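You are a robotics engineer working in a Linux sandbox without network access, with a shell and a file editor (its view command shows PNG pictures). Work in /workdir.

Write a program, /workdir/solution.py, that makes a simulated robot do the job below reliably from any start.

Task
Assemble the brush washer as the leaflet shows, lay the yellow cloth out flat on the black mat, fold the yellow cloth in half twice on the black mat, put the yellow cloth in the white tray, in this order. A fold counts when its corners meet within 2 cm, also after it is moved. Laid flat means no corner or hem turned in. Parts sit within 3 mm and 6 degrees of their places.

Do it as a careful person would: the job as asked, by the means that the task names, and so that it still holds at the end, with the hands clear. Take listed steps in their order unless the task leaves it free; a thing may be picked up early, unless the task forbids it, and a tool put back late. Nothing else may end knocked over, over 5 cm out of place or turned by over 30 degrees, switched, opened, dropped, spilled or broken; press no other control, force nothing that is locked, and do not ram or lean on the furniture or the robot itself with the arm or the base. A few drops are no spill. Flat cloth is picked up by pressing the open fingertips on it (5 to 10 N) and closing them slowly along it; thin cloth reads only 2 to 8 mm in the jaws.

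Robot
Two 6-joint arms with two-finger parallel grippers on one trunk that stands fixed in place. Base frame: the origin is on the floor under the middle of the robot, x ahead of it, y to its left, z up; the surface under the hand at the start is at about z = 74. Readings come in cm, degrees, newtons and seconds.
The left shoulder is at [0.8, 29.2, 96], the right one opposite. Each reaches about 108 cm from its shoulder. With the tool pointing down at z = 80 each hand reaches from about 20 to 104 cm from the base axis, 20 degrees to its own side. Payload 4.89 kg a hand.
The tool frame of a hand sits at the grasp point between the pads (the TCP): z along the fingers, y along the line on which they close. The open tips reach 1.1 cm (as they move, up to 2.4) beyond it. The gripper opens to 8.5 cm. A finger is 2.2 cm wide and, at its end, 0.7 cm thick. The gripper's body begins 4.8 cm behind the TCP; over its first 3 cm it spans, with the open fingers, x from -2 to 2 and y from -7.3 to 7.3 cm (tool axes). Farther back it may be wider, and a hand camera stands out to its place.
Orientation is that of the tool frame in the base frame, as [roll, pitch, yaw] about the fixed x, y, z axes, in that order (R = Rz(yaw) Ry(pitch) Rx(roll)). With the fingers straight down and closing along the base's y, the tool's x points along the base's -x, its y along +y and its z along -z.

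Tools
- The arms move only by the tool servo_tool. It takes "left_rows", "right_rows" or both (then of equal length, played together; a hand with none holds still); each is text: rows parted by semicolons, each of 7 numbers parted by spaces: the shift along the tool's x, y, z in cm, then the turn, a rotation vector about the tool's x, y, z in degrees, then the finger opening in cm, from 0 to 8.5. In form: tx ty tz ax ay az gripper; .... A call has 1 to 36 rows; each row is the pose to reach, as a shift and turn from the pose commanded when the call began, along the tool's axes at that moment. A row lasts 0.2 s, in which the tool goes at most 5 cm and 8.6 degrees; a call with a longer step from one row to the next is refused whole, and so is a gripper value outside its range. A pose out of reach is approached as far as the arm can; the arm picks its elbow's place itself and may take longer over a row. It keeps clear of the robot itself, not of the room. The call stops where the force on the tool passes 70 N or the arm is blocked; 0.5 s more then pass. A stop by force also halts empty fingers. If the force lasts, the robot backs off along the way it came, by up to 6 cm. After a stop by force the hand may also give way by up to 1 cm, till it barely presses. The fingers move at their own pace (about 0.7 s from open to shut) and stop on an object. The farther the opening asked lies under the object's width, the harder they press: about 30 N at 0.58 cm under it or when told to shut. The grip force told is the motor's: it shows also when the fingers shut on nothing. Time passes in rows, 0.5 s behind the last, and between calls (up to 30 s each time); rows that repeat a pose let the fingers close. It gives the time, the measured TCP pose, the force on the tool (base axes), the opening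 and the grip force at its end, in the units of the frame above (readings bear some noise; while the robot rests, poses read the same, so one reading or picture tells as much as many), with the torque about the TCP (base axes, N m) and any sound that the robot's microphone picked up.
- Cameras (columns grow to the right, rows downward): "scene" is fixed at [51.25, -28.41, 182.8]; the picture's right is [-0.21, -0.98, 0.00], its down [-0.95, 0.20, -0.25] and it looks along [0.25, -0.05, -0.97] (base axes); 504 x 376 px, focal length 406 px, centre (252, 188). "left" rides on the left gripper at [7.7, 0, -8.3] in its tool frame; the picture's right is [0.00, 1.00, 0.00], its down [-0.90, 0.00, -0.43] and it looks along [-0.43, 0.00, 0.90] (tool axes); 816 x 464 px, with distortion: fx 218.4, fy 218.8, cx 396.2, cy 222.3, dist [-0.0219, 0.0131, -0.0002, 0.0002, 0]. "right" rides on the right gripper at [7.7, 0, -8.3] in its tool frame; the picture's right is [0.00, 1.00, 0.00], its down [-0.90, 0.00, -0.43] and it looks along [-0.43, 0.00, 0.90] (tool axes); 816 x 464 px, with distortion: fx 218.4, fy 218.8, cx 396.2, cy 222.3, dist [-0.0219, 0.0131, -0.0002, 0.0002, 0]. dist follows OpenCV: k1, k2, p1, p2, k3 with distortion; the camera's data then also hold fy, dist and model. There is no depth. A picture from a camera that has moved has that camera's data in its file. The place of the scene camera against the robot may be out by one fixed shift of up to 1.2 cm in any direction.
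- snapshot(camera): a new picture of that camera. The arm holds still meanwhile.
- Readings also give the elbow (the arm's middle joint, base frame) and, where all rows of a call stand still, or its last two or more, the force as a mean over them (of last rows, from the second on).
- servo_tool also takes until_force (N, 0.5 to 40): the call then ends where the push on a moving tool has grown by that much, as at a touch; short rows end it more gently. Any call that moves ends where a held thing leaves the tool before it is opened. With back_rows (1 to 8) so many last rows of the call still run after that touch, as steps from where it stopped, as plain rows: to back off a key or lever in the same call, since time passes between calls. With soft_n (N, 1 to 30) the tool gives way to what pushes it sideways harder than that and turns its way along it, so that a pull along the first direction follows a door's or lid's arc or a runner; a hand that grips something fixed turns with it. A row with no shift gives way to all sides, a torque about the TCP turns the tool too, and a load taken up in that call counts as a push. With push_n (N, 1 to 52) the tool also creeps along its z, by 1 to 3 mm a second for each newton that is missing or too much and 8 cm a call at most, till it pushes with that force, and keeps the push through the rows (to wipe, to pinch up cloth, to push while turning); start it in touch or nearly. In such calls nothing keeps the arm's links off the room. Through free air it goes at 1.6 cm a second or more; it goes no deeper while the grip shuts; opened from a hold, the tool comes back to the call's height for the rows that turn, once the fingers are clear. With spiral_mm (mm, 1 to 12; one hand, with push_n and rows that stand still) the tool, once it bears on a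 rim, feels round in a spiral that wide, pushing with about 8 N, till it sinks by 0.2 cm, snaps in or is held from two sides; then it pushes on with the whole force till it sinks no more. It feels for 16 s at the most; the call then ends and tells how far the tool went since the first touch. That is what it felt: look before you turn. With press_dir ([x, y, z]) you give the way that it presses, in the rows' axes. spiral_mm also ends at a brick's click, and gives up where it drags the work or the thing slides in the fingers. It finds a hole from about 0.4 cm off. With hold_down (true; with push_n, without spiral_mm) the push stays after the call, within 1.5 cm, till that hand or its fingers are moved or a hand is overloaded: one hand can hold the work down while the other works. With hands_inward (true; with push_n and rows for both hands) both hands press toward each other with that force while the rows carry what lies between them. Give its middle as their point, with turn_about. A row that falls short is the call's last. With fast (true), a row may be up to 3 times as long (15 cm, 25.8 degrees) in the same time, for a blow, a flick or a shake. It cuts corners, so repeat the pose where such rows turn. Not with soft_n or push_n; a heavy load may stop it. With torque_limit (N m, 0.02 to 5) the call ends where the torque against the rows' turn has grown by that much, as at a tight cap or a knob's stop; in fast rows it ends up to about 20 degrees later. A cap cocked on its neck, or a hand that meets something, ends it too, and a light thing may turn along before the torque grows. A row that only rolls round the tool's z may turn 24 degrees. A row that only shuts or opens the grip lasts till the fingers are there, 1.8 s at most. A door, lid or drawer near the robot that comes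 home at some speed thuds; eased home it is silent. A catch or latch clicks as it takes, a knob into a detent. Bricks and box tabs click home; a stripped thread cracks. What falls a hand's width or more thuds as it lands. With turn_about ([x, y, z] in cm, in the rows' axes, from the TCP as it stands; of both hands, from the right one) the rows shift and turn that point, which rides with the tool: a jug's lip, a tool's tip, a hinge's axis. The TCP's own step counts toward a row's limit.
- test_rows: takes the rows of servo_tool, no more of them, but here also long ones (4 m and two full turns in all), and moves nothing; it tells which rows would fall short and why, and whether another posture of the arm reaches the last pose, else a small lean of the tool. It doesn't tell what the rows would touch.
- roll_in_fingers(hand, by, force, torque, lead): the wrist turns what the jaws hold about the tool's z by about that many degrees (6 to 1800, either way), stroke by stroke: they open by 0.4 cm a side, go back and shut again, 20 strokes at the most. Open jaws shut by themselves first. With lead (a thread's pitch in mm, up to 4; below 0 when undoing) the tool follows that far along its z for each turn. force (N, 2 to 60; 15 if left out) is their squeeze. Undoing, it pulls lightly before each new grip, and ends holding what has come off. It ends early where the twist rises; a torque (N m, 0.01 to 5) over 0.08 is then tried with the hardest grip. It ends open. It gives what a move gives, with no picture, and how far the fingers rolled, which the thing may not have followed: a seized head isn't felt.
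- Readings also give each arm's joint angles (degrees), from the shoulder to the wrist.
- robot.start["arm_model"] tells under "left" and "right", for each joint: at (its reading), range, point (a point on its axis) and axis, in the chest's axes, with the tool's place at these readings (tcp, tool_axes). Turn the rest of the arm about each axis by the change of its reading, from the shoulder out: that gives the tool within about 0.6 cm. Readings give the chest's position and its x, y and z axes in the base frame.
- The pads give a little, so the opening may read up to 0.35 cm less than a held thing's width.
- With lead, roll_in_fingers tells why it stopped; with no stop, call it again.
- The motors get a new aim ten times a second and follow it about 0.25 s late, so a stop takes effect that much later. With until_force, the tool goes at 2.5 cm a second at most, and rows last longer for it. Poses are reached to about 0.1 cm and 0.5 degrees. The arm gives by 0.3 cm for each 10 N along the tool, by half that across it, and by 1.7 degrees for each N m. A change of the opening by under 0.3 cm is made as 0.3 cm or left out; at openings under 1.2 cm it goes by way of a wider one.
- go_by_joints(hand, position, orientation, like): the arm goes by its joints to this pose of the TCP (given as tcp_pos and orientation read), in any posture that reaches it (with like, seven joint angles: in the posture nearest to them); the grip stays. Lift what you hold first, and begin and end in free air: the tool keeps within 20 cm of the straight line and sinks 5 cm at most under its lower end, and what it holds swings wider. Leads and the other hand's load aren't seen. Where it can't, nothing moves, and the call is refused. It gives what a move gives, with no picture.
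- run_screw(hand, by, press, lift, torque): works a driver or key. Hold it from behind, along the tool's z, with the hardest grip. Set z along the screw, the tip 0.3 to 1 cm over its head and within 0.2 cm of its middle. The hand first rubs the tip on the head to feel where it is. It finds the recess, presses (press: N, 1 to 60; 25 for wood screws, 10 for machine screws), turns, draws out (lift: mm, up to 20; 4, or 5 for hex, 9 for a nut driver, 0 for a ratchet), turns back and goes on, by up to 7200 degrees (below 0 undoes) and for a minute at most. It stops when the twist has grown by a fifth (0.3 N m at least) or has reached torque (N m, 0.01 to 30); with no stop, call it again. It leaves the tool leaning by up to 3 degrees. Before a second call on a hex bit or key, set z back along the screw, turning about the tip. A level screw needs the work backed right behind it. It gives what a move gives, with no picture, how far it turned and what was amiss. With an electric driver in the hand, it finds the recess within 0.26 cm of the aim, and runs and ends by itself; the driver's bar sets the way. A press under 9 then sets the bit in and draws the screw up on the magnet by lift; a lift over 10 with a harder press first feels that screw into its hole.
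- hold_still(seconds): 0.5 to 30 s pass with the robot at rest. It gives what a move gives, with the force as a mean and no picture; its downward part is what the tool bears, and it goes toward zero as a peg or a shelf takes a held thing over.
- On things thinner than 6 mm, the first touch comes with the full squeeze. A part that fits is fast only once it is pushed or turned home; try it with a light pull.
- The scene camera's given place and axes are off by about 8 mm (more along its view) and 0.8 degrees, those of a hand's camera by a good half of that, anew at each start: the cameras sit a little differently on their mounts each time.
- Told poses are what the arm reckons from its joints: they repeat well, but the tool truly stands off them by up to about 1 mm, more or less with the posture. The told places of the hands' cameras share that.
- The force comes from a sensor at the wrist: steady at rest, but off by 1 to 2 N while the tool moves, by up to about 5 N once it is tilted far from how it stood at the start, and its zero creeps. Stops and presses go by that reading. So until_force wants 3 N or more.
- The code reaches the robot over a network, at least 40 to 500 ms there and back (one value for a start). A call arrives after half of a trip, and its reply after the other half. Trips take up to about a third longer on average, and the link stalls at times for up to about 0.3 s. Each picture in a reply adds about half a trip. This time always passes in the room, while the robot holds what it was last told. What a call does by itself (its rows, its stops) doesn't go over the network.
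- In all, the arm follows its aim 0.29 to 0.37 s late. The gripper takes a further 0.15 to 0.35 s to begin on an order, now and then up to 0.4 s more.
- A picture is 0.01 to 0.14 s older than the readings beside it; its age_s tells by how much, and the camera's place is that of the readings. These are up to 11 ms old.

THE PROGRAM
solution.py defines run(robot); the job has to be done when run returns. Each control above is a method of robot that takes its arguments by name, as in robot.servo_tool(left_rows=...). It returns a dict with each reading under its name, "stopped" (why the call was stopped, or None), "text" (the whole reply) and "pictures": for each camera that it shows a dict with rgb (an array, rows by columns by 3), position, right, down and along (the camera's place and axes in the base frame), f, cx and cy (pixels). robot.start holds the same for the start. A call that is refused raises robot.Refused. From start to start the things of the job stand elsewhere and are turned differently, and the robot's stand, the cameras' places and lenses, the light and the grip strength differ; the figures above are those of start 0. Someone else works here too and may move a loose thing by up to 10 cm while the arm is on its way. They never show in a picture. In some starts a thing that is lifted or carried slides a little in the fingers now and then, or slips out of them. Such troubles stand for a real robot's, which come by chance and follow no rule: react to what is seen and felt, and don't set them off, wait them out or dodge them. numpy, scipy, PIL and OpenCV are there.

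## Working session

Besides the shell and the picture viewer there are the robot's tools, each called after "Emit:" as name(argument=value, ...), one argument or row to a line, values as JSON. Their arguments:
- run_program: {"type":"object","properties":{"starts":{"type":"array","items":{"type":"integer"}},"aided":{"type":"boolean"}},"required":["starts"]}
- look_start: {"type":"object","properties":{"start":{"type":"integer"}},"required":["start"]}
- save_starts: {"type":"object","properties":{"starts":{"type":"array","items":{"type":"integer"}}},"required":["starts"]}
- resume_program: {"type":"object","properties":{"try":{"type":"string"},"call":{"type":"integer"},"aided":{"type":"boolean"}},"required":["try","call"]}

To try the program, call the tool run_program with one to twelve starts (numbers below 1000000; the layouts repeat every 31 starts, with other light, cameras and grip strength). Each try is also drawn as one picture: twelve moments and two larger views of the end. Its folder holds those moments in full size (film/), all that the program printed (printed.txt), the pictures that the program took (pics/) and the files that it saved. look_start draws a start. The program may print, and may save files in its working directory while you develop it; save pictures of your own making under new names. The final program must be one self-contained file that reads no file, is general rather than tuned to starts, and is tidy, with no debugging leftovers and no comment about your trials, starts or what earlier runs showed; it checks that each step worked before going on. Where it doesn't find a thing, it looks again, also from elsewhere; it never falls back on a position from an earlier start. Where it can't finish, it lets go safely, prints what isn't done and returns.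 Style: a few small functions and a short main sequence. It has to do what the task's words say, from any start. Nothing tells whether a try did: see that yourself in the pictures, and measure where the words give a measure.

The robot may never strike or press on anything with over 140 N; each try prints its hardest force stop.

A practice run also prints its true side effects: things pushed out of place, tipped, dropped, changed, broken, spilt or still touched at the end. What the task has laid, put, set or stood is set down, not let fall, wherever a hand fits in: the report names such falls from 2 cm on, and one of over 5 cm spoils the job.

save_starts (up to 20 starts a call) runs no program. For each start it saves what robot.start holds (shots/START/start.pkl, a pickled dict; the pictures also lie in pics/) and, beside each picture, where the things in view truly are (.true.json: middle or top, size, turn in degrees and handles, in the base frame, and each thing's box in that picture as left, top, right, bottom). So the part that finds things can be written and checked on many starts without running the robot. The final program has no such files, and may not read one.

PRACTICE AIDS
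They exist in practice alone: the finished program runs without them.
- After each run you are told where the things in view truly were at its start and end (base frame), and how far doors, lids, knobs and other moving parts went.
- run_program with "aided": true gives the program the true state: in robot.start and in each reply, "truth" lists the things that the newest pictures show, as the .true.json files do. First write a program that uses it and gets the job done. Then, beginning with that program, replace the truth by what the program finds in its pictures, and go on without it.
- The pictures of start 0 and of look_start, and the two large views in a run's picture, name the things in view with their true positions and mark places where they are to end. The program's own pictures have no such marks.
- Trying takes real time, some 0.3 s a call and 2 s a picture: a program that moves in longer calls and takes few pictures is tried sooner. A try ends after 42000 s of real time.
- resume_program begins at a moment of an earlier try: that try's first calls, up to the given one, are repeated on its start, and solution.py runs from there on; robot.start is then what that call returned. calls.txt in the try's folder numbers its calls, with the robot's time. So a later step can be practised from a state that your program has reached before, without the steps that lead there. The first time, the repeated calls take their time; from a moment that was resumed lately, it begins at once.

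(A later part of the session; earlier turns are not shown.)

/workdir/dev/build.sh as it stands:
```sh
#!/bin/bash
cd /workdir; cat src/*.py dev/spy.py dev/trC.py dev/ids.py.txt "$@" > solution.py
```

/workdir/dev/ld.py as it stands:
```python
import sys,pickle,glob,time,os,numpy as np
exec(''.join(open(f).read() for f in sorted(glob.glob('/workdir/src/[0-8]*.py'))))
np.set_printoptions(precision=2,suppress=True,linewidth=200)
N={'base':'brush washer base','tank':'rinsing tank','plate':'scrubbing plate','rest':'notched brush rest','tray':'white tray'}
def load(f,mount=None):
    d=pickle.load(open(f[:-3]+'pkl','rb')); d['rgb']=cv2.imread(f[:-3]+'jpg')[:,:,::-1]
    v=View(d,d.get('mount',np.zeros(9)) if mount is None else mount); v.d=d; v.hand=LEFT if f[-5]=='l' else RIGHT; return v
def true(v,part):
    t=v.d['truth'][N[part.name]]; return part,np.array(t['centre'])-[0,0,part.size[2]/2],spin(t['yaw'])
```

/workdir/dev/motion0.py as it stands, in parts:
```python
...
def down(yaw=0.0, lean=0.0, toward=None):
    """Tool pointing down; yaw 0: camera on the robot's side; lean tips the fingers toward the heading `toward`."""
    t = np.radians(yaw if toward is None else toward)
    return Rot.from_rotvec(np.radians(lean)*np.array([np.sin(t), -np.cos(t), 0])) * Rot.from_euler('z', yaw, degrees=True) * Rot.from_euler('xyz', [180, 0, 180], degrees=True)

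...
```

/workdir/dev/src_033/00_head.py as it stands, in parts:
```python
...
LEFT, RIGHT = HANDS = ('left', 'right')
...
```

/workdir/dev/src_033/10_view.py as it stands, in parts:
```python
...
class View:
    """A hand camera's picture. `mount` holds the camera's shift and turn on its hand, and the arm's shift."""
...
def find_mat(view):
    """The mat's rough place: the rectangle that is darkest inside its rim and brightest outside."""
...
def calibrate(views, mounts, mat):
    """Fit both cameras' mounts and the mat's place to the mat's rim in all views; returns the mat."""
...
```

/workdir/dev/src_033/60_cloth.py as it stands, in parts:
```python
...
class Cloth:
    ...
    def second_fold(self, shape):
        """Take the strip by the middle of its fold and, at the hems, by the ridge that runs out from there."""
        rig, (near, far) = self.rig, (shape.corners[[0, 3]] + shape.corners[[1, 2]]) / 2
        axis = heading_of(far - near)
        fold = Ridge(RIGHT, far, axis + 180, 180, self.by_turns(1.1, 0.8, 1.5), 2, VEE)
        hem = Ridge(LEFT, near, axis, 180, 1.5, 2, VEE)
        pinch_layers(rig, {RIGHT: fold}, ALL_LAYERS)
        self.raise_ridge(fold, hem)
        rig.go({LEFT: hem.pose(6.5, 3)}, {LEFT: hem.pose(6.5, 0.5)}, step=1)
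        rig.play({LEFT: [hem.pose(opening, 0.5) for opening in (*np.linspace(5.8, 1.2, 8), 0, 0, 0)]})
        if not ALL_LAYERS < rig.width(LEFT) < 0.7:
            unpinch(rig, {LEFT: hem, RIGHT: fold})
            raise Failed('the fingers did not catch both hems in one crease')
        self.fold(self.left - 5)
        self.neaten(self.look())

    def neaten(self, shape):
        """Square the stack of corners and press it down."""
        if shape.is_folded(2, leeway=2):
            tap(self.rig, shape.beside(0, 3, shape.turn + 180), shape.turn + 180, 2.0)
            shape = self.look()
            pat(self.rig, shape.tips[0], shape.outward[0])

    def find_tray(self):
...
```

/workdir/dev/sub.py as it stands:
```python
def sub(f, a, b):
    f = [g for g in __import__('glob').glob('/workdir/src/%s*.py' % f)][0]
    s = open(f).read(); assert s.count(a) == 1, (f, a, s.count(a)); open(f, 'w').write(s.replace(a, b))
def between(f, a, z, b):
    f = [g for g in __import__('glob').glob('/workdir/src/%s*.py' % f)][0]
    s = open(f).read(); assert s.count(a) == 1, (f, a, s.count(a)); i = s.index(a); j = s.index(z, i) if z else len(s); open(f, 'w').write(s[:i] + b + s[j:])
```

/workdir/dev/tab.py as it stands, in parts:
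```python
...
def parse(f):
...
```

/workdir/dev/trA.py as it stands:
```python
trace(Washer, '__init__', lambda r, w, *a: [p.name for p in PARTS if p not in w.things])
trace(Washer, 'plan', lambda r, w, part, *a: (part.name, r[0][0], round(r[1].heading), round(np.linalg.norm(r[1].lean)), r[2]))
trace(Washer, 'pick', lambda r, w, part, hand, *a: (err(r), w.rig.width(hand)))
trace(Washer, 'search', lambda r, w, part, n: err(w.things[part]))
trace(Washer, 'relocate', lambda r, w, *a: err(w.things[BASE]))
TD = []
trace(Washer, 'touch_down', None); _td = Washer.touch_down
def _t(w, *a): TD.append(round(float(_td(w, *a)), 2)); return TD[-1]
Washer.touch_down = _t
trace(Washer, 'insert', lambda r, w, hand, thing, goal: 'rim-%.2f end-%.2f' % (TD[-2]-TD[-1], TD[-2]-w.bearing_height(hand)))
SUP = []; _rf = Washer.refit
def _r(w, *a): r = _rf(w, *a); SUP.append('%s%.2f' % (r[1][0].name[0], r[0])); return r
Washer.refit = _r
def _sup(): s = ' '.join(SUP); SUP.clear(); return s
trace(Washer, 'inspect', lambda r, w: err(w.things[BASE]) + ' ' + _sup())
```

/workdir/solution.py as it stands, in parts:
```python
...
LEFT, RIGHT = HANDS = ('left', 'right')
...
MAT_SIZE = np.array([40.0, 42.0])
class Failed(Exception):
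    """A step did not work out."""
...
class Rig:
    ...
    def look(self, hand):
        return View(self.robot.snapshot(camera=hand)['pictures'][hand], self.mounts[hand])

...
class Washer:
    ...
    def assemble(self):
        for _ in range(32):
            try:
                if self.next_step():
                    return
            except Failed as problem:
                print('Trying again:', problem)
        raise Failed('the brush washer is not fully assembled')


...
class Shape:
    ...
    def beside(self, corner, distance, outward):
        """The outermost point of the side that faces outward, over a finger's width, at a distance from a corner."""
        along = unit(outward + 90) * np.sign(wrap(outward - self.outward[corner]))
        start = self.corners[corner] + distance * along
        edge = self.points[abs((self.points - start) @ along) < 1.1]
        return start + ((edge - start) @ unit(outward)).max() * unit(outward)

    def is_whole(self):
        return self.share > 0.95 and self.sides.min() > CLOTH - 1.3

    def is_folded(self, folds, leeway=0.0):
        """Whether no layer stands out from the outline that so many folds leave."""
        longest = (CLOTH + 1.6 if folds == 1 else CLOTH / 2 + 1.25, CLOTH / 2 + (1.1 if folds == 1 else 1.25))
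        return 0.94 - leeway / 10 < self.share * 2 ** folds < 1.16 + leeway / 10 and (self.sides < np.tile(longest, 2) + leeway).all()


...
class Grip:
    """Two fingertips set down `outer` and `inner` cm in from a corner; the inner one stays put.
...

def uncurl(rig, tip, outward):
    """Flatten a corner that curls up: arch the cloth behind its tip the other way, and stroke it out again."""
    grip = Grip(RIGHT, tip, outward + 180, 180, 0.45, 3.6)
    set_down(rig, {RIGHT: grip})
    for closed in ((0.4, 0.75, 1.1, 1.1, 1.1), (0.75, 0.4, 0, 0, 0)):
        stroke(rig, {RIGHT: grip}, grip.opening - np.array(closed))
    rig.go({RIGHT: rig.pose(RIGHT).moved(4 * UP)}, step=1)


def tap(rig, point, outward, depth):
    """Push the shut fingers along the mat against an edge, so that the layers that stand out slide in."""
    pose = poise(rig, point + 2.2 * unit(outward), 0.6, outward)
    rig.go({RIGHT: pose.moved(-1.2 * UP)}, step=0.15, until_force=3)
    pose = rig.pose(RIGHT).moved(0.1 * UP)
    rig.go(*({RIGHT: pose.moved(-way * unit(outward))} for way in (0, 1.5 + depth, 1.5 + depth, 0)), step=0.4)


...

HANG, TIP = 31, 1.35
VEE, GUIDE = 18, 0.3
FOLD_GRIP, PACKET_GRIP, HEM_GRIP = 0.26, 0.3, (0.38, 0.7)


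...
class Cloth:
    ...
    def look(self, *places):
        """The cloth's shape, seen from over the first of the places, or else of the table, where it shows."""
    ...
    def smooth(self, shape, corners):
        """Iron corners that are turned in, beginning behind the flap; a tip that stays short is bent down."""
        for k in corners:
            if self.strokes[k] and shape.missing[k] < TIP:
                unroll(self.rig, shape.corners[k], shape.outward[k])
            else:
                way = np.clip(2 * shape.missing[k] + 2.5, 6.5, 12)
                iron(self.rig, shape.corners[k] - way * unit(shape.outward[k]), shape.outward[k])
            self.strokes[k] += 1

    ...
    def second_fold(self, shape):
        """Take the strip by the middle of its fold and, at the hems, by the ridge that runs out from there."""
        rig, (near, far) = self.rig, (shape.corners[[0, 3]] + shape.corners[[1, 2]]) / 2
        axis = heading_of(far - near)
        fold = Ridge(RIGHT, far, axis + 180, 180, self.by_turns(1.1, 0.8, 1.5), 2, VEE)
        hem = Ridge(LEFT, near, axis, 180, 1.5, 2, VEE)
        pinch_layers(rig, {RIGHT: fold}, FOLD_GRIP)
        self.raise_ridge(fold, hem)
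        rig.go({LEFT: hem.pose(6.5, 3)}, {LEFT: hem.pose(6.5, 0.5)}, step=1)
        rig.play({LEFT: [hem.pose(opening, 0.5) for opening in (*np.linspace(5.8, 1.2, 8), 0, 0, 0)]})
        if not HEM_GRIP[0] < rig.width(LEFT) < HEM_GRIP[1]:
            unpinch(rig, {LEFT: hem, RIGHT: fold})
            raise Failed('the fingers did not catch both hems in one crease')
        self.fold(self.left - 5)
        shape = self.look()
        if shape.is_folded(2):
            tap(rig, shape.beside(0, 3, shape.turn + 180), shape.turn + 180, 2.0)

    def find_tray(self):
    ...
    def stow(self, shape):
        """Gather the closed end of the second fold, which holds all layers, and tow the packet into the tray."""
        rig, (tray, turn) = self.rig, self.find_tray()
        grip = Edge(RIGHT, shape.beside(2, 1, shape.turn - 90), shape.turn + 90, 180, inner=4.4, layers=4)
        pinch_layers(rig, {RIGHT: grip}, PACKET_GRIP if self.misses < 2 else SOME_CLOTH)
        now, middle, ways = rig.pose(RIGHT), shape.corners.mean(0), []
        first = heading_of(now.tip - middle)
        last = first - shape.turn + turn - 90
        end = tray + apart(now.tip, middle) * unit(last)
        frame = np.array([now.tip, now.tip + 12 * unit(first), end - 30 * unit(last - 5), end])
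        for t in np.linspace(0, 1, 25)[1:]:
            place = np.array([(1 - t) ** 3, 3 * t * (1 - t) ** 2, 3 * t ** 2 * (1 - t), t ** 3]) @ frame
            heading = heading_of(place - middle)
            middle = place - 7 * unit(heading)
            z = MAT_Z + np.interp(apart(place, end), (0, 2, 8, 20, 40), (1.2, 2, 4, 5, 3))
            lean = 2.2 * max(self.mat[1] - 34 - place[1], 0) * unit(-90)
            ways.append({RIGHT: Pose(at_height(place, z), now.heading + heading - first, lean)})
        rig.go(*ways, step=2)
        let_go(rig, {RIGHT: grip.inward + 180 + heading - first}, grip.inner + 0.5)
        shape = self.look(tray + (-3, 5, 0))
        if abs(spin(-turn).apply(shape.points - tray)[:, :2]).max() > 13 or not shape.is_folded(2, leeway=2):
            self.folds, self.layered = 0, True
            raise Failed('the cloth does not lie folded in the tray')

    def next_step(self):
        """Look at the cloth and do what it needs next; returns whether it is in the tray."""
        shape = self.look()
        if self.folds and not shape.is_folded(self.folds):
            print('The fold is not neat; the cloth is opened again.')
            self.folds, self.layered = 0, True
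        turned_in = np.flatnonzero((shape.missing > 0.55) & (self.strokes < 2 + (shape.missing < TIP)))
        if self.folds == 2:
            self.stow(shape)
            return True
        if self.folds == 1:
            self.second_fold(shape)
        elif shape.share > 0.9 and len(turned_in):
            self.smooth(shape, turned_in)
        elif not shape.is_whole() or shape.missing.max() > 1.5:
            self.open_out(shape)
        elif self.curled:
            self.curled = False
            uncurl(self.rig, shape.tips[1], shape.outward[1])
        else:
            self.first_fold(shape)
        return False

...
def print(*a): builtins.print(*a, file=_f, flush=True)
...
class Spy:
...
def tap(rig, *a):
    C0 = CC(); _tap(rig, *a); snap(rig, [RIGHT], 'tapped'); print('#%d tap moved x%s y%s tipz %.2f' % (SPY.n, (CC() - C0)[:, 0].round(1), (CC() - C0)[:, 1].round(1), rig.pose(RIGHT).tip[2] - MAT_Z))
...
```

```bash
cd /workdir && cat runs/035_start24/log.txt | cut -c1-200; cat dev/pics.py | head -30; ls runs/035_start24/*.jpg | xargs -n1 basename | tr '\n' ' '
```

```text
start 24
#2 t117 look open 1.00 share 1.02 sides [29.3 29.7 30.  29.7] miss [0.2 0.3 0.  1.7] true [0.1 0.4 0.6 2.5] z [0.1 0.8 1.3 1. ] [0 1 2 3]
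#2 begin diag 41.24 39.14 sides [29.1 28.9 27.3 28.4] z [0.1 0.8 1.3 1. ] moved [0. 0.]
#7 t128 iron 
#9 t132 look open 1.00 share 1.02 sides [29.4 29.6 29.9 29.8] miss [0.2 0.3 0.1 0.8] true [0.2 0.5 0.5 1.4] z [0.1 0.9 1.3 0.2] [0 1 2 3]
#9 iron diag 41.10 40.20 sides [29.  28.8 28.1 29.1] z [0.1 0.9 1.3 0.2] moved [0.2 0. ]
#14   pressed diag 41.10 40.21 sides [29.  28.8 28.  29.2] z [0.1 0.9 1.3 0. ] moved [0.2 0. ]
#16   arched w2.68 diag 41.03 38.87 sides [29.  28.8 27.  28.2] z [0.1 0.9 1.3 0. ] moved [0.4 0.2]
#19 arch 1.3 1.6 5.6 diag 41.03 39.79 sides [29.  28.8 27.6 28.9] z [0.1 0.9 1.3 0.1] moved [0.4 0.2]
#21 t148 look open 0.99 share 1.02 sides [29.5 29.4 29.9 29.9] miss [0.3 0.3 0.1 1.6] true [0.2 0.4 0.7 1.8] z [0.1 0.9 1.3 0.1] [0 1 2 3]
#29   pressed diag 41.03 39.93 sides [29.  28.8 27.7 29. ] z [0.1 0.9 1.3 0.2] moved [0.4 0.2]
#31   arched w2.16 diag 41.03 38.30 sides [29.  28.8 26.6 27.9] z [0.1 0.9 1.3 0.2] moved [0.4 0.2]
#34 arch 2.0 1.4 5.6 diag 41.03 39.51 sides [29.  28.8 27.4 28.7] z [0.1 0.9 1.3 0.1] moved [0.4 0.2]
#36 t168 look open 0.99 share 1.02 sides [29.5 29.5 30.  29.9] miss [0.3 0.3 0.  1.7] true [0.2 0.4 0.7 2.2] z [0.1 0.9 1.3 0.1] [0 1 2 3]
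#41   pressed diag 41.61 39.51 sides [29.  29.  28.  28.7] z [0.1 0.9 0.  0.1] moved [0.4 0.2]
#43   arched w2.84 diag 40.26 39.51 sides [29.  28.2 27.  28.6] z [0.1 0.9 0.  0.1] moved [0.5 0.2]
#46 arch 1.3 1.4 5.6 diag 40.97 39.51 sides [29.  28.7 27.5 28.6] z [0.1 0.9 0.9 0.1] moved [0.5 0.2]
#48 t184 look open 0.99 share 1.02 sides [29.4 29.8 30.  29.6] miss [0.1 0.4 0.6 1.7] true [0.1 0.5 0.9 2.1] z [0.1 0.9 0.9 0.1] [0 1 2 3]
import sys,glob,cv2,numpy as np,os
# pics.py cols file-globs... ; crop rows 60..330, cols 230..560 (env C=x0,x1,y0,y1, K=scale)
x0,x1,y0,y1=map(int,os.environ.get('C','250,550,90,330').split(',')); K=float(os.environ.get('K',1)); ims=[]
for g in sys.argv[2:]:
    last=g.endswith('$'); fs=sorted(glob.glob(g.rstrip('$')))
    for f in fs[-1:] if last else fs:
        im=cv2.resize(cv2.imread(f)[y0:y1,x0:x1],None,fx=K,fy=K,interpolation=cv2.INTER_CUBIC if K>1 else cv2.INTER_AREA); cv2.putText(im,f.split('start')[1][:-4],(3,12),0,0.4,(0,255,0),1); ims.append(im)
c=int(sys.argv[1])
while len(ims)%c: ims.append(ims[0]*0)
cv2.imwrite('viz/a.png',np.vstack([np.hstack(ims[k:k+c]) for k in range(0,len(ims),c)]))
000_look_r.jpg 001_look_r.jpg 002_pressed_r.jpg 003_arch_r.jpg 004_after_r.jpg 005_look_r.jpg 006_pressed_r.jpg 007_arch_r.jpg 008_after_r.jpg 009_look_r.jpg 010_pressed_r.jpg 011_arch_r.jpg 012_after_r.jpg 013_look_r.jpg 
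```

```bash
cd /workdir && cp -r src dev/src_034 && python3 - <<'E'
exec(open('dev/sub.py').read())
sub('50', "def uncurl(rig, tip, outward):", "def uncurl(rig, tip, outward, layers=1):")
sub('50', "    grip = Grip(RIGHT, tip, outward + 180, 180, 0.45, 3.6)\n", "    inset = 0.4 + 0.05 * layers\n    grip = Grip(RIGHT, tip, outward + 180, 180, inset, inset + 3.2, layers)\n")
sub('60', "HANG, TIP = 31, 1.35\nVEE, GUIDE = 18, 0.3\n", "HANG, VEE, GUIDE = 31, 18, 0.3\nBENT_TIP = (0, 1.35, 1.7)\n")
sub('60', "if self.strokes[k] and shape.missing[k] < TIP:", "if shape.missing[k] < BENT_TIP[self.strokes[k]]:")
sub('60', "(self.strokes < 2 + (shape.missing < TIP)))", "(self.strokes < 2 + (shape.missing < BENT_TIP[2])))\n        on_mat = (abs(shape.points - self.mat)[:, :2] < MAT_SIZE / 2 + 1.5).all()")
sub('60', "elif not shape.is_whole() or shape.missing.max() > 1.5:", "elif not (shape.is_whole() and on_mat and shape.missing.max() < 1.5):")
sub('60', """        shape = self.look()
        if shape.is_folded(2):
            tap(rig, shape.beside(0, 3, shape.turn + 180), shape.turn + 180, 2.0)
""", """        self.neaten(self.look())

    def neaten(self, shape):
        \"\"\"Square the stack of corners and lay the top one down.\"\"\"
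        if shape.is_folded(2):
            tap(self.rig, shape.beside(0, 3, shape.turn + 180), shape.turn + 180, 2.0)
            shape = self.look()
            uncurl(self.rig, shape.tips[0], shape.outward[0], layers=4)
""")
sub('60', "heading - first}, grip.inner + 0.5)", "heading - first}, grip.inner + 0.5, push_n=5)")
sub('60', """            raise Failed('the cloth does not lie folded in the tray')
""", """            raise Failed('the cloth does not lie folded in the tray')
        with contextlib.suppress(Failed):
            uncurl(rig, shape.tips[3], shape.outward[3], layers=4)
""")
sub('30', "'the brush washer is not fully assembled'", "'the brush washer is not fully assembled, and the cloth has not been begun'")
E
cat > dev/expL.py <<'E'
_run = run
def run(robot):
    global SPY; SPY = Spy(robot)
    try: _run(SPY)
    except Exception: print('CRASH', traceback.format_exc()[-600:])
E
dev/build.sh dev/trA.py dev/expL.py; SQ=2 PK=3 python3 dev/mock3.py 3 13 14 22 20 24 2>&1 | tail -3; grep '==\|!!\|Trying\|CRASH\|FAILED\|uncurl\|not done\|time' /tmp/mock/log.txt | cut -c1-60 | tr '\n' '|'; cat src/*.py > solution.py; python3 -m pyflakes solution.py; python3 -c "import solution"; awk 'length>130' solution.py | wc -l; wc -l solution.py
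```

```text
== start 3|#78 t217 uncurl z [0.1 0.1 0.1 0.1]|#118 t325 uncurl z [0.1 0.1 0.1 0.1]|#141 t388 uncurl z [0.1 0.1 0.1 0.1]|time 391|== start 13|#70 t200 uncurl z [0.1 0.1 0.1 0.1]|#110 t309 uncurl z [0.1 0.1 0.1 0.1]|#132 t370 uncurl z [0.1 0.1 0.1 0.1]|time 373|== start 14|#78 t217 uncurl z [0.1 0.1 0.1 0.2]|#118 t326 uncurl z [0.1 0.1 0.1 0.2]|#141 t388 uncurl z [0.1 0.1 0.1 0.2]|time 391|== start 22|#46 t135 uncurl z [0.1 0.1 0.1 0.3]|#86 t244 uncurl z [0.1 0.1 0.1 0.3]|#109 t306 uncurl z [0.1 0.1 0.1 0.3]|time 309|== start 20|#70 t200 uncurl z [0.1 0.1 0.1 0.3]|#110 t309 uncurl z [0.1 0.1 0.1 0.3]|#132 t370 uncurl z [0.1 0.1 0.1 0.3]|time 373|== start 24|#70 t200 uncurl z [0.4 0.1 0.1 0.2]|#110 t309 uncurl z [0.4 0.1 0.1 0.2]|#133 t371 uncurl z [0.4 0.1 0.1 0.2]|time 374|1
1433 solution.py
python3.13: No module named pyflakes
```

```bash
cd /workdir && python3 - <<'E'
exec(open('dev/sub.py').read())
sub('40', "        return 0.94 - leeway / 10 < self.share * 2 ** folds < 1.16 + leeway / 10 and (self.sides < np.tile(longest, 2) + leeway).all()\n",
"        covered = 0.94 - leeway / 10 < self.share * 2 ** folds < 1.16 + leeway / 10\n        return covered and (self.sides < np.tile(longest, 2) + leeway).all()\n")
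sub('60', "FOLD_GRIP, PACKET_GRIP, HEM_GRIP = 0.26, 0.3, (0.38, 0.7)\n", "FOLD_GRIP, PACKET_GRIP, HEM_GRIP = 0.26, 0.3, (0.38, 0.7)  # jaw readings with all layers caught\n")
sub('60', "BENT_TIP = (0, 1.35, 1.7)\n", "BENT_TIP = (0, 1.35, 1.7)  # how short a corner may be, after so many strokes, to count as only bent down\n")
E
cat src/*.py > solution.py; python3 - <<'E'
import ast,re
s=open('/workdir/solution.py').read(); t=ast.parse(s)
names=[n.name for n in ast.walk(t) if isinstance(n,(ast.FunctionDef,ast.ClassDef))]+[x.id for n in t.body if isinstance(n,ast.Assign) for y in n.targets for x in ast.walk(y) if isinstance(x,ast.Name)]
print('unused:',[n for n in set(names) if len(re.findall(r'\b'+n+r'\b',s))<2])
import builtins,symtable
top=symtable.symtable(s,'s','exec'); G={x.get_name() for x in top.get_symbols()}
def walk(tb):
    for x in tb.get_symbols():
        if x.is_global() and x.get_name() not in G and not hasattr(builtins,x.get_name()): print('undefined',x.get_name())
    for c in tb.get_children(): walk(c)
walk(top)
E
grep -n "print\|open(\|truth" solution.py | cut -c1-140; dev/build.sh dev/trA.py dev/expL.py; SQ=2 PK=3 python3 dev/mock3.py 19 23 2>&1 | tail -3; grep '==\|!!\|Trying\|CRASH\|FAILED\|not done\|time' /tmp/mock/log.txt | cut -c1-90; cat src/*.py > solution.py; cp solution.py dev/solution_036.py; tail -14 solution.py
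```

```text
unused: []
828:                print('Trying again:', problem)
1392:            print('The fold is not neat; the cloth is opened again.')
1419:                print('Trying again:', problem)
1432:        print('The job is not done:', problem)
== start 19
time 307
== start 23
time 308
                self.put_down()
        raise Failed(f'the cloth is not {("laid flat and folded", "folded twice", "in the tray")[self.folds]}')


def run(robot):
    rig = Rig(robot)
    try:
        mat, views = survey(rig)
        Washer(rig, mat, views).assemble()
        Cloth(rig, mat).fold_and_stow()
    except Failed as problem:
        print('The job is not done:', problem)
    with contextlib.suppress(Failed):
        rig.travel(PARKED)
```

Emit:
run_program(
  starts=[93,94,101,102,108,110,112,114,116,118,119,123],
)

```text
start 93: the program ran to its end; ended at 2624 s after 856 calls; force stops 0; side effects: none; picture: runs/036_start93/film.png
truly, at the start (base frame, cm): brush washer base middle [78.7, 6.7, 75.1], turned 68.0 degrees; rinsing tank middle [74.6, -7.5, 76.2], turned -132.0 degrees; scrubbing plate middle [91.3, -5.1, 76.9], turned 149.0 degrees; notched brush rest middle [67.1, -7.3, 76.0], turned -28.0 degrees; yellow cloth middle [80.0, -34.7, 75.9], its own corners [[78.6, -31.5, 74.5], [85.7, -35.6, 74.3], [76.1, -45.2, 74.3], [66.5, -29.0, 74.3]], 32% lying open; black mat top [78.8, -32.7, 74.2], turned -90.0 degrees; white tray top [79.1, -68.6, 74.4], turned -78.0 degrees; white tray middle [79.1, -68.6, 75.0], turned -78.0 degrees
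truly, at the end (base frame, cm): brush washer base middle [78.9, 7.0, 75.1], turned 68.0 degrees; rinsing tank middle [73.4, -5.5, 76.2], turned -127.0 degrees; scrubbing plate middle [73.4, -5.6, 77.3], turned -127.0 degrees; notched brush rest middle [67.1, -7.3, 76.0], turned -28.0 degrees; yellow cloth middle [80.0, -34.7, 75.9], its own corners [[78.6, -31.5, 74.5], [85.7, -35.6, 74.3], [76.1, -45.2, 74.3], [66.5, -29.0, 74.3]], 32% lying open; black mat top [78.8, -32.7, 74.2], turned -90.0 degrees; white tray top [79.1, -68.6, 74.4], turned -78.0 degrees; white tray middle [79.1, -68.6, 75.0], turned -78.0 degrees
Trying again: the tank has moved
Trying again: stopped in row 5 (right hand): the held thing left the tool; the commanded pose is now the measured one
Trying again: the tank was not found
Trying again: the tank was not found
Trying again: the tank was not found
Trying again: the tank was not found
Trying again: the tank was not found
Trying again: the tank was not found
Trying again: the tank was not found
Trying again: the tank was not found
Trying again: the tank was not found
Trying again: the tank was not found
Trying again: the tank was not found
Trying again: the tank was not found
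Trying again: the plate was not found
Trying again: the plate was not found
Trying again: the plate was not found
Trying again: the plate was not found
Trying again: the plate was not found
Trying again: the plate was not found
Trying again: the plate was not found
Trying again: the plate was not found
Trying again: the plate was not found
Trying again: the plate was not found
Trying again: the plate was not found
Trying again: the plate was not found
The job is not done: the brush washer is not fully assembled, and the cloth has not been begun

start 94: the program ran to its end; ended at 580 s after 233 calls; force stops 0; side effects: none; picture: runs/036_start94/film.png
truly, at the start (base frame, cm): brush washer base middle [81.8, -10.2, 75.3], turned -105.0 degrees; rinsing tank middle [83.9, 9.5, 76.2], turned 6.0 degrees; scrubbing plate middle [72.1, -5.3, 76.9], turned 167.0 degrees; notched brush rest middle [61.6, -3.2, 76.0], turned -53.0 degrees; yellow cloth middle [82.5, -33.6, 76.0], its own corners [[81.2, -30.6, 74.3], [87.9, -34.4, 74.3], [78.0, -44.2, 74.3], [69.1, -27.6, 74.4]], 31% lying open; black mat top [78.8, -32.7, 74.2], turned -90.0 degrees; white tray top [79.1, -69.6, 74.4], turned -86.0 degrees
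truly, at the end (base frame, cm): brush washer base middle [71.2, 8.2, 75.1], turned -90.0 degrees; rinsing tank middle [71.3, 10.2, 77.2], turned 0.0 degrees; scrubbing plate middle [71.3, 10.2, 78.3], turned 90.0 degrees; notched brush rest middle [71.3, 5.0, 77.2], turned -90.0 degrees; yellow cloth middle [79.3, -70.4, 74.9], its own corners [[85.7, -63.6, 74.5], [85.2, -63.1, 75.1], [84.6, -63.0, 74.9], [85.0, -63.1, 74.5]], 26% lying open; black mat top [78.8, -32.7, 74.2], turned -90.0 degrees; white tray top [79.1, -69.6, 74.4], turned -86.0 degrees; white tray middle [79.1, -69.6, 75.0], turned -86.0 degrees
truly, parts that move: top black chest of drawers black drawer slides from 0 (shut) to 343 (open) mm: 0 at the start, 0 to 0 on the way, 0 at the end

start 101: the program ran to its end; ended at 651 s after 271 calls; force stops 0; side effects: none; picture: runs/036_start101/film.png
truly, at the start (base frame, cm): brush washer base middle [90.7, 7.4, 75.1], turned 47.0 degrees; rinsing tank middle [84.6, -5.4, 76.2], turned 118.0 degrees; scrubbing plate middle [71.2, 8.2, 76.9], turned 12.0 degrees; notched brush rest middle [71.6, -7.3, 76.0], turned 98.0 degrees; yellow cloth middle [82.7, -35.0, 75.7], its own corners [[83.9, -32.4, 74.7], [89.0, -37.9, 74.3], [74.2, -42.3, 74.3], [73.3, -24.5, 74.4]], 30% lying open; black mat top [78.8, -32.7, 74.2], turned -90.0 degrees; white tray top [78.9, -67.7, 74.4], turned -88.0 degrees; white tray middle [78.9, -67.7, 75.0], turned -88.0 degrees
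truly, at the end (base frame, cm): brush washer base middle [85.9, 8.4, 75.1], turned 45.0 degrees; rinsing tank middle [84.5, 7.0, 77.2], turned 135.0 degrees; scrubbing plate middle [84.5, 6.9, 78.3], turned 45.0 degrees; notched brush rest middle [88.2, 10.7, 77.2], turned 45.0 degrees; yellow cloth middle [78.2, -67.7, 74.8], its own corners [[84.3, -60.6, 74.5], [84.0, -61.0, 76.4], [84.0, -59.8, 74.9], [83.7, -60.1, 74.5]], 26% lying open; black mat top [78.8, -32.7, 74.2], turned -90.0 degrees; white tray top [78.9, -67.7, 74.4], turned -88.0 degrees; white tray middle [78.9, -67.7, 75.0], turned -88.0 degrees
truly, parts that move: top black chest of drawers black drawer slides from 0 (shut) to 343 (open) mm: 0 at the start, 0 to 0 on the way, 0 at the end; second black chest of drawers black drawer slides from 0 (shut) to 343 (open) mm: 0 at the start, 0 to 0 on the way, 0 at the end
Trying again: the tank has moved

start 102: the program ran to its end; ended at 1267 s after 557 calls; force stops 0; side effects: none; picture: runs/036_start102/film.png
truly, at the start (base frame, cm): brush washer base middle [77.4, -3.8, 75.1], turned -89.0 degrees; rinsing tank middle [91.3, 5.7, 76.2], turned -158.0 degrees; scrubbing plate middle [72.9, 11.0, 76.9], turned 62.0 degrees; notched brush rest middle [65.9, -4.3, 76.0], turned 7.0 degrees; yellow cloth middle [75.1, -29.2, 75.9], its own corners [[77.0, -26.8, 74.3], [80.6, -33.0, 74.3], [64.6, -32.3, 74.3], [66.7, -17.4, 74.5]], 26% lying open; black mat top [78.8, -32.7, 74.2], turned -90.0 degrees; white tray top [78.7, -66.9, 74.4], turned -91.0 degrees; white tray middle [78.7, -66.9, 75.0], turned -91.0 degrees
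truly, at the end (base frame, cm): brush washer base middle [64.8, 8.0, 75.1], turned -90.0 degrees; rinsing tank middle [64.8, 10.0, 77.2], turned -180.0 degrees; scrubbing plate middle [64.9, 9.9, 78.3], turned 90.0 degrees; notched brush rest middle [64.8, 4.7, 77.2], turned 90.0 degrees; yellow cloth middle [78.4, -66.8, 74.8], its own corners [[84.7, -59.9, 74.6], [84.7, -60.1, 75.0], [85.2, -60.4, 75.1], [85.5, -60.9, 74.5]], 27% lying open; black mat top [78.8, -32.7, 74.2], turned -90.0 degrees; white tray top [78.7, -66.9, 74.4], turned -91.0 degrees; white tray middle [78.7, -66.9, 75.0], turned -91.0 degrees
truly, parts that move: top black chest of drawers black drawer slides from 0 (shut) to 343 (open) mm: 0 at the start, 0 to 0 on the way, 0 at the end
Trying again: stopped in row 9 (right hand): the held thing left the tool; the commanded pose is now the measured one
Trying again: stopped in row 5 (right hand): the held thing left the tool; the commanded pose is now the measured one
The fold is not neat; the cloth is opened again.
Trying again: the fingers did not catch every layer
Trying again: the fingers did not catch every layer
Trying again: the fingers did not catch both hems in one crease
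The fold is not neat; the cloth is opened again.

start 108: the program ran to its end; ended at 719 s after 268 calls; force stops 0; side effects: none; picture: runs/036_start108/film.png
truly, at the start (base frame, cm): brush washer base middle [71.2, -3.2, 75.1], turned -158.0 degrees; rinsing tank middle [87.6, -6.7, 76.2], turned 53.0 degrees; scrubbing plate middle [96.2, -3.9, 76.9], turned 108.0 degrees; notched brush rest middle [80.6, 11.3, 76.0], turned 72.0 degrees; yellow cloth middle [79.9, -38.4, 76.0], its own corners [[80.4, -34.5, 75.2], [85.0, -40.1, 74.3], [70.7, -45.0, 74.6], [70.4, -26.4, 74.4]], 34% lying open; black mat top [78.8, -32.7, 74.2], turned -90.0 degrees; white tray top [73.0, -70.0, 74.4], turned -83.0 degrees
truly, at the end (base frame, cm): brush washer base middle [70.8, 4.5, 75.1], turned -179.0 degrees; rinsing tank middle [72.8, 4.5, 77.2], turned 91.0 degrees; scrubbing plate middle [72.9, 4.6, 78.3], turned -179.0 degrees; notched brush rest middle [67.5, 4.4, 77.2], turned 1.0 degrees; yellow cloth middle [73.3, -70.6, 74.9], its own corners [[79.1, -62.7, 74.5], [78.3, -62.8, 75.0], [78.0, -62.7, 75.0], [78.4, -62.3, 74.5]], 25% lying open; black mat top [78.8, -32.7, 74.2], turned -90.0 degrees; white tray top [73.0, -70.0, 74.4], turned -83.0 degrees; white tray middle [73.0, -70.0, 75.0], turned -83.0 degrees
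truly, parts that move: top black chest of drawers black drawer slides from 0 (shut) to 343 (open) mm: 0 at the start, 0 to 0 on the way, 0 at the end
Trying again: stopped in row 5 (right hand): the held thing left the tool; the commanded pose is now the measured one
Trying again: the tank has moved

start 110: the program ran to its end; ended at 714 s after 297 calls; force stops 0; side effects: none; picture: runs/036_start110/film.png
truly, at the start (base frame, cm): brush washer base middle [77.7, -3.8, 75.1], turned -87.0 degrees; rinsing tank middle [89.8, -2.6, 76.2], turned -85.0 degrees; scrubbing plate middle [72.8, 8.2, 76.9], turned 179.0 degrees; notched brush rest middle [91.9, 11.5, 76.0], turned -137.0 degrees; yellow cloth middle [83.2, -34.5, 75.8], its own corners [[83.7, -32.1, 74.3], [88.2, -37.1, 74.3], [75.8, -43.5, 74.3], [73.1, -24.1, 74.3]], 29% lying open; black mat top [78.8, -32.7, 74.2], turned -90.0 degrees; white tray top [70.8, -70.3, 74.4], turned -83.0 degrees
truly, at the end (base frame, cm): brush washer base middle [64.8, 8.3, 75.1], turned -90.0 degrees; rinsing tank middle [64.8, 10.2, 77.2], turned -90.0 degrees; scrubbing plate middle [64.9, 10.3, 78.3], turned 90.0 degrees; notched brush rest middle [64.8, 4.9, 77.2], turned -90.0 degrees; yellow cloth middle [71.4, -70.9, 74.9], its own corners [[77.3, -63.7, 74.6], [77.5, -63.8, 75.3], [77.1, -63.6, 75.0], [77.0, -63.4, 74.6]], 24% lying open; black mat top [78.8, -32.7, 74.2], turned -90.0 degrees; white tray top [70.8, -70.3, 74.4], turned -83.0 degrees; white tray middle [70.8, -70.3, 75.0], turned -83.0 degrees
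truly, parts that move: top black chest of drawers black drawer slides from 0 (shut) to 343 (open) mm: 0 at the start, 0 to 0 on the way, 0 at the end; second black chest of drawers black drawer slides from 0 (shut) to 343 (open) mm: 0 at the start, 0 to 0 on the way, 0 at the end
Trying again: stopped in row 8 (left hand): the held thing left the tool; the commanded pose is now the measured one

start 112: the program ran to its end; ended at 1488 s after 695 calls; force stops 0; side effects: none; picture: runs/036_start112/film.png
truly, at the start (base frame, cm): brush washer base middle [82.2, 2.7, 75.1], turned -115.0 degrees; rinsing tank middle [66.6, -6.1, 76.2], turned -5.0 degrees; scrubbing plate middle [93.5, 2.3, 76.9], turned 64.0 degrees; notched brush rest middle [75.1, -8.2, 76.0], turned 20.0 degrees; yellow cloth middle [79.2, -40.5, 76.1], its own corners [[81.5, -37.3, 74.4], [83.9, -44.2, 74.3], [67.4, -44.1, 74.3], [73.5, -27.5, 74.3]], 31% lying open; black mat top [78.8, -37.7, 74.2], turned -90.0 degrees; white tray top [74.2, -72.8, 74.4], turned -89.0 degrees; white tray middle [74.2, -72.8, 75.0], turned -89.0 degrees
truly, at the end (base frame, cm): brush washer base middle [82.5, 2.7, 75.1], turned -115.0 degrees; rinsing tank middle [83.3, 4.5, 77.2], turned -25.0 degrees; scrubbing plate middle [83.4, 4.6, 78.3], turned 65.0 degrees; notched brush rest middle [81.1, -0.2, 77.2], turned 65.0 degrees; yellow cloth middle [83.2, -38.0, 74.4], its own corners [[95.3, -22.1, 75.7], [97.5, -48.7, 74.3], [70.9, -54.2, 74.3], [67.0, -25.5, 74.7]], 98% lying open; black mat top [78.8, -37.7, 74.2], turned -90.0 degrees; white tray top [74.2, -72.8, 74.4], turned -89.0 degrees; white tray middle [74.2, -72.8, 75.0], turned -89.0 degrees
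truly, parts that move: top black chest of drawers black drawer slides from 0 (shut) to 343 (open) mm: 0 at the start, 0 to 0 on the way, 0 at the end
The fold is not neat; the cloth is opened again.
Trying again: the cloth could not be pinched up
The fold is not neat; the cloth is opened again.
Trying again: the fingers did not catch every layer
Trying again: the fingers did not catch both hems in one crease
The fold is not neat; the cloth is opened again.
The job is not done: the cloth is not laid flat and folded

start 114: the program ran to its end; ended at 575 s after 251 calls; force stops 0; side effects: none; picture: runs/036_start114/film.png
truly, at the start (base frame, cm): brush washer base middle [81.4, -2.9, 75.1], turned -48.0 degrees; rinsing tank middle [76.4, 10.6, 76.2], turned -136.0 degrees; scrubbing plate middle [96.4, 3.6, 76.9], turned 142.0 degrees; notched brush rest middle [67.8, 6.1, 76.0], turned 63.0 degrees; yellow cloth middle [80.6, -29.9, 75.9], its own corners [[80.0, -26.3, 74.3], [86.4, -29.6, 74.3], [75.0, -39.9, 74.3], [67.1, -23.5, 74.3]], 33% lying open; black mat top [78.8, -32.7, 74.2], turned -90.0 degrees; white tray top [79.6, -68.9, 74.4], turned -76.0 degrees; white tray middle [79.6, -68.9, 75.0], turned -76.0 degrees
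truly, at the end (base frame, cm): brush washer base middle [83.0, 4.4, 75.1], turned -135.0 degrees; rinsing tank middle [84.4, 5.8, 77.2], turned -135.0 degrees; scrubbing plate middle [84.4, 5.9, 78.3], turned -135.0 degrees; notched brush rest middle [80.7, 2.1, 77.2], turned 45.0 degrees; yellow cloth middle [80.0, -69.1, 74.9], its own corners [[84.2, -60.8, 74.5], [84.0, -60.8, 75.2], [83.6, -60.7, 74.9], [83.6, -60.6, 74.5]], 25% lying open; black mat top [78.8, -32.7, 74.2], turned -90.0 degrees; white tray top [79.6, -68.9, 74.4], turned -76.0 degrees; white tray middle [79.6, -68.9, 75.0], turned -76.0 degrees
truly, parts that move: top black chest of drawers black drawer slides from 0 (shut) to 343 (open) mm: 0 at the start, 0 to 0 on the way, 0 at the end

start 116: the program ran to its end; ended at 747 s after 313 calls; force stops 0; side effects: none; picture: runs/036_start116/film.png
truly, at the start (base frame, cm): brush washer base middle [77.3, -3.0, 75.1], turned 18.0 degrees; rinsing tank middle [78.6, 9.8, 76.2], turned 110.0 degrees; scrubbing plate middle [89.2, 8.3, 76.9], turned -94.0 degrees; notched brush rest middle [64.7, -6.9, 76.0], turned 98.0 degrees; yellow cloth middle [82.9, -27.7, 75.9], its own corners [[82.3, -25.3, 74.3], [88.4, -30.2, 74.3], [74.7, -35.3, 74.3], [71.7, -17.9, 74.4]], 34% lying open; black mat top [83.8, -32.7, 74.2], turned -90.0 degrees; white tray top [83.3, -69.1, 74.4], turned -75.0 degrees; white tray middle [83.3, -69.1, 75.0], turned -75.0 degrees
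truly, at the end (base frame, cm): brush washer base middle [70.0, 4.1, 75.1], turned -44.0 degrees; rinsing tank middle [68.7, 5.5, 77.2], turned 136.0 degrees; scrubbing plate middle [68.7, 5.5, 78.3], turned -45.0 degrees; notched brush rest middle [72.4, 1.8, 77.2], turned 136.0 degrees; yellow cloth middle [83.4, -70.7, 74.8], its own corners [[89.1, -63.0, 74.5], [88.5, -62.7, 75.2], [88.1, -62.6, 75.1], [88.5, -62.6, 74.5]], 26% lying open; black mat top [83.8, -32.7, 74.2], turned -90.0 degrees; white tray top [83.3, -69.2, 74.4], turned -75.0 degrees; white tray middle [83.3, -69.2, 75.0], turned -75.0 degrees
truly, parts that move: top black chest of drawers black drawer slides from 0 (shut) to 343 (open) mm: 0 at the start, 0 to 0 on the way, 0 at the end
Trying again: stopped in row 5 (right hand): the held thing left the tool; the commanded pose is now the measured one

start 118: the program ran to its end; ended at 641 s after 273 calls; force stops 0; side effects: none; picture: runs/036_start118/film.png
truly, at the start (base frame, cm): brush washer base middle [92.8, 1.1, 75.1], turned -14.0 degrees; rinsing tank middle [79.9, -7.9, 76.2], turned -124.0 degrees; scrubbing plate middle [76.5, 3.7, 76.9], turned 176.0 degrees; notched brush rest middle [63.2, 10.2, 76.0], turned -126.0 degrees; yellow cloth middle [80.5, -28.7, 76.0], its own corners [[79.8, -28.2, 74.3], [86.4, -30.3, 74.3], [75.7, -38.8, 74.3], [67.7, -22.2, 74.4]], 31% lying open; black mat top [78.8, -32.7, 74.2], turned -90.0 degrees; white tray top [79.3, -70.5, 74.4], turned -93.0 degrees
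truly, at the end (base frame, cm): brush washer base middle [64.9, 0.4, 75.1], turned 0.0 degrees; rinsing tank middle [62.9, 0.3, 77.2], turned -90.0 degrees; scrubbing plate middle [62.9, 0.3, 78.3], turned 180.0 degrees; notched brush rest middle [68.1, 0.3, 77.2], turned 180.0 degrees; yellow cloth middle [79.8, -70.6, 74.8], its own corners [[86.9, -63.6, 74.6], [87.5, -64.7, 74.5], [86.6, -64.7, 75.6], [86.2, -63.8, 74.8]], 26% lying open; black mat top [78.8, -32.7, 74.2], turned -90.0 degrees; white tray top [79.3, -70.5, 74.4], turned -93.0 degrees; white tray middle [79.3, -70.5, 75.0], turned -93.0 degrees
Trying again: the fingers met something at the base

start 119: the program ran to its end; ended at 668 s after 263 calls; force stops 0; side effects: none; picture: runs/036_start119/film.png
truly, at the start (base frame, cm): brush washer base middle [74.9, 0.5, 75.1], turned -65.0 degrees; rinsing tank middle [92.3, -10.0, 76.3], turned -173.0 degrees; scrubbing plate middle [84.8, -4.9, 76.9], turned -164.0 degrees; notched brush rest middle [95.9, 9.5, 76.0], turned -121.0 degrees; yellow cloth middle [78.2, -33.0, 75.4], its own corners [[80.2, -32.4, 74.3], [83.8, -38.4, 74.3], [68.1, -38.5, 74.3], [73.8, -18.7, 74.4]], 32% lying open; black mat top [78.8, -32.7, 74.2], turned -90.0 degrees; white tray top [73.2, -69.8, 74.4], turned -88.0 degrees; white tray middle [73.2, -69.8, 75.0], turned -88.0 degrees
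truly, at the end (base frame, cm): brush washer base middle [71.1, 4.1, 75.1], turned -45.0 degrees; rinsing tank middle [69.7, 5.5, 77.2], turned -135.0 degrees; scrubbing plate middle [69.8, 5.6, 78.3], turned 135.0 degrees; notched brush rest middle [73.5, 1.8, 77.2], turned -45.0 degrees; yellow cloth middle [73.4, -70.3, 74.8], its own corners [[79.4, -63.4, 74.5], [79.4, -63.1, 75.1], [78.8, -63.0, 74.7], [79.1, -63.1, 74.5]], 25% lying open; black mat top [78.8, -32.7, 74.2], turned -90.0 degrees; white tray top [73.2, -69.8, 74.4], turned -88.0 degrees; white tray middle [73.2, -69.8, 75.0], turned -88.0 degrees
truly, parts that move: top black chest of drawers black drawer slides from 0 (shut) to 343 (open) mm: 0 at the start, 0 to 0 on the way, 0 at the end; second black chest of drawers black drawer slides from 0 (shut) to 343 (open) mm: 0 at the start, 0 to 0 on the way, 0 at the end

start 123: the program ran to its end; ended at 642 s after 241 calls; force stops 0; side effects: none; picture: runs/036_start123/film.png
truly, at the start (base frame, cm): brush washer base middle [78.3, -6.8, 75.1], turned -92.0 degrees; rinsing tank middle [98.0, 2.1, 76.2], turned 46.0 degrees; scrubbing plate middle [76.1, 4.2, 76.9], turned -57.0 degrees; notched brush rest middle [90.2, -10.4, 76.0], turned 21.0 degrees; yellow cloth middle [82.6, -39.1, 76.1], its own corners [[84.7, -37.3, 74.3], [88.0, -43.2, 74.3], [73.0, -41.4, 74.3], [73.9, -27.8, 74.4]], 26% lying open; black mat top [78.8, -37.7, 74.2], turned -90.0 degrees; white tray top [77.1, -74.4, 74.4], turned -104.0 degrees
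truly, at the end (base frame, cm): brush washer base middle [65.1, -0.8, 75.1], turned -90.0 degrees; rinsing tank middle [65.1, 1.2, 77.2], turned 90.0 degrees; scrubbing plate middle [65.2, 1.2, 78.3], turned -90.0 degrees; notched brush rest middle [65.1, -4.1, 77.2], turned 90.0 degrees; yellow cloth middle [77.0, -74.1, 74.8], its own corners [[85.5, -69.5, 74.5], [84.5, -68.7, 75.2], [84.2, -68.4, 75.1], [84.5, -68.3, 74.5]], 27% lying open; black mat top [78.8, -37.7, 74.2], turned -90.0 degrees; white tray top [77.1, -74.4, 74.4], turned -104.0 degrees; white tray middle [77.1, -74.4, 75.0], turned -104.0 degrees
truly, parts that move: bottom right small parts cabinet drawer slides from 0 (shut) to 125 (open) mm: 0 at the start, 0 to 0 on the way, 0 at the end; top black chest of drawers black drawer slides from 0 (shut) to 343 (open) mm: 0 at the start, 0 to 0 on the way, 0 at the end
```

```bash
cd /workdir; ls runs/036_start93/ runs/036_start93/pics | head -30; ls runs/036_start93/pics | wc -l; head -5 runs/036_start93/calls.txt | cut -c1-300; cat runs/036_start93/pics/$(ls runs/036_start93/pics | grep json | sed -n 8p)
```

```text
runs/036_start93/:
calls.txt
film
film.png
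pics
printed.txt
solution.py

runs/036_start93/pics:
000_left.json
000_left.png
000_right.json
000_right.png
000_scene.json
000_scene.png
002_right.json
002_right.png
005_right.json
005_right.png
008_right.json
008_right.png
011_right.json
011_right.png
013_right.json
013_right.png
016_right.json
016_right.png
019_left.json
019_left.png
021_left.json
828
1 3.2 s servo_tool
2 3.6 s snapshot
3 7.9 s servo_tool
4 8.3 s snapshot
5 15.7 s servo_tool
{"position": [71.55, -9.49, 99.73], "right": [-1.0, 0.0035, -0.0042], "down": [0.0013, 0.9028, 0.4301], "along": [0.0053, 0.4301, -0.9028], "f": 218.4, "cx": 396.2, "cy": 222.3, "fy": 218.8, "dist": [-0.0219, 0.0131, -0.0002, 0.0002, 0], "model": "radial", "age_s": 0.043}
```

View /workdir/runs/036_start93/film.png

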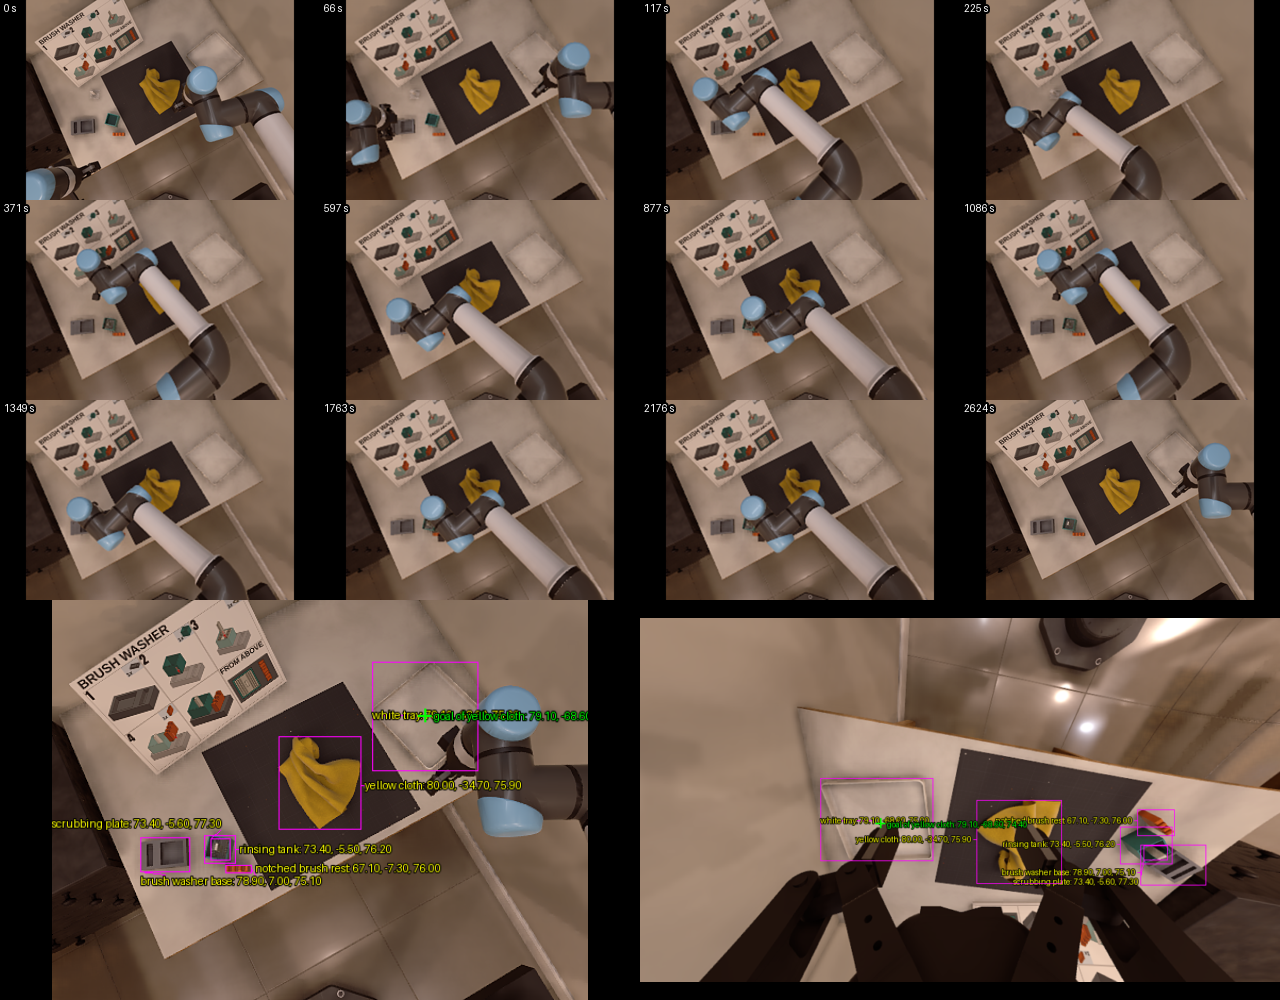

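```bash
cd /workdir && cat > dev/ul.py <<'E'
# unaided run loader
exec(open('dev/ld.py').read())
import json
def pics(run):
    return [f for f in sorted(glob.glob('runs/%s/pics/*.png'%run)) if not f.split('/')[-1].startswith('000')]
def uview(f,mounts):
    d=json.load(open(f[:-3]+'json')); d['rgb']=cv2.imread(f)[:,:,::-1]; h=LEFT if 'left' in f else RIGHT
    v=View(d,mounts[h]); v.n=int(f.split('/')[-1].split('_')[0]); v.hand=h; return v
def urun(run):
    mounts={h:np.zeros(9) for h in HANDS}; F=sorted(pics(run),key=lambda f:int(f.split('/')[-1].split('_')[0]))
    V=[uview(f,mounts) for f in F[:11]]; mat=calibrate(V,mounts,find_mat(V[0]))
    return mat,mounts,F
E
python3 - <<'E'
exec(open('dev/ul.py').read())
mat,mounts,F=urun('036_start93'); print(mat)
T={int(l.split()[0]):float(l.split()[1]) for l in open('runs/036_start93/calls.txt') if l[0].isdigit()}
ims=[]
for f in F[11:35]:
    v=uview(f,mounts); im=cv2.resize(cv2.imread(f)[30:330,200:600],None,fx=0.66,fy=0.66,interpolation=cv2.INTER_AREA); cv2.putText(im,'%d %s t%.0f %s'%(v.n,v.hand[0],T[v.n],v.told.round()),(3,12),0,0.4,(0,255,0),1); ims.append(im)
cv2.imwrite('viz/a.png',np.vstack([np.hstack(ims[k:k+6]) for k in range(0,24,6)]))
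E
```

```text
[ 78.93 -32.65   0.04]
```

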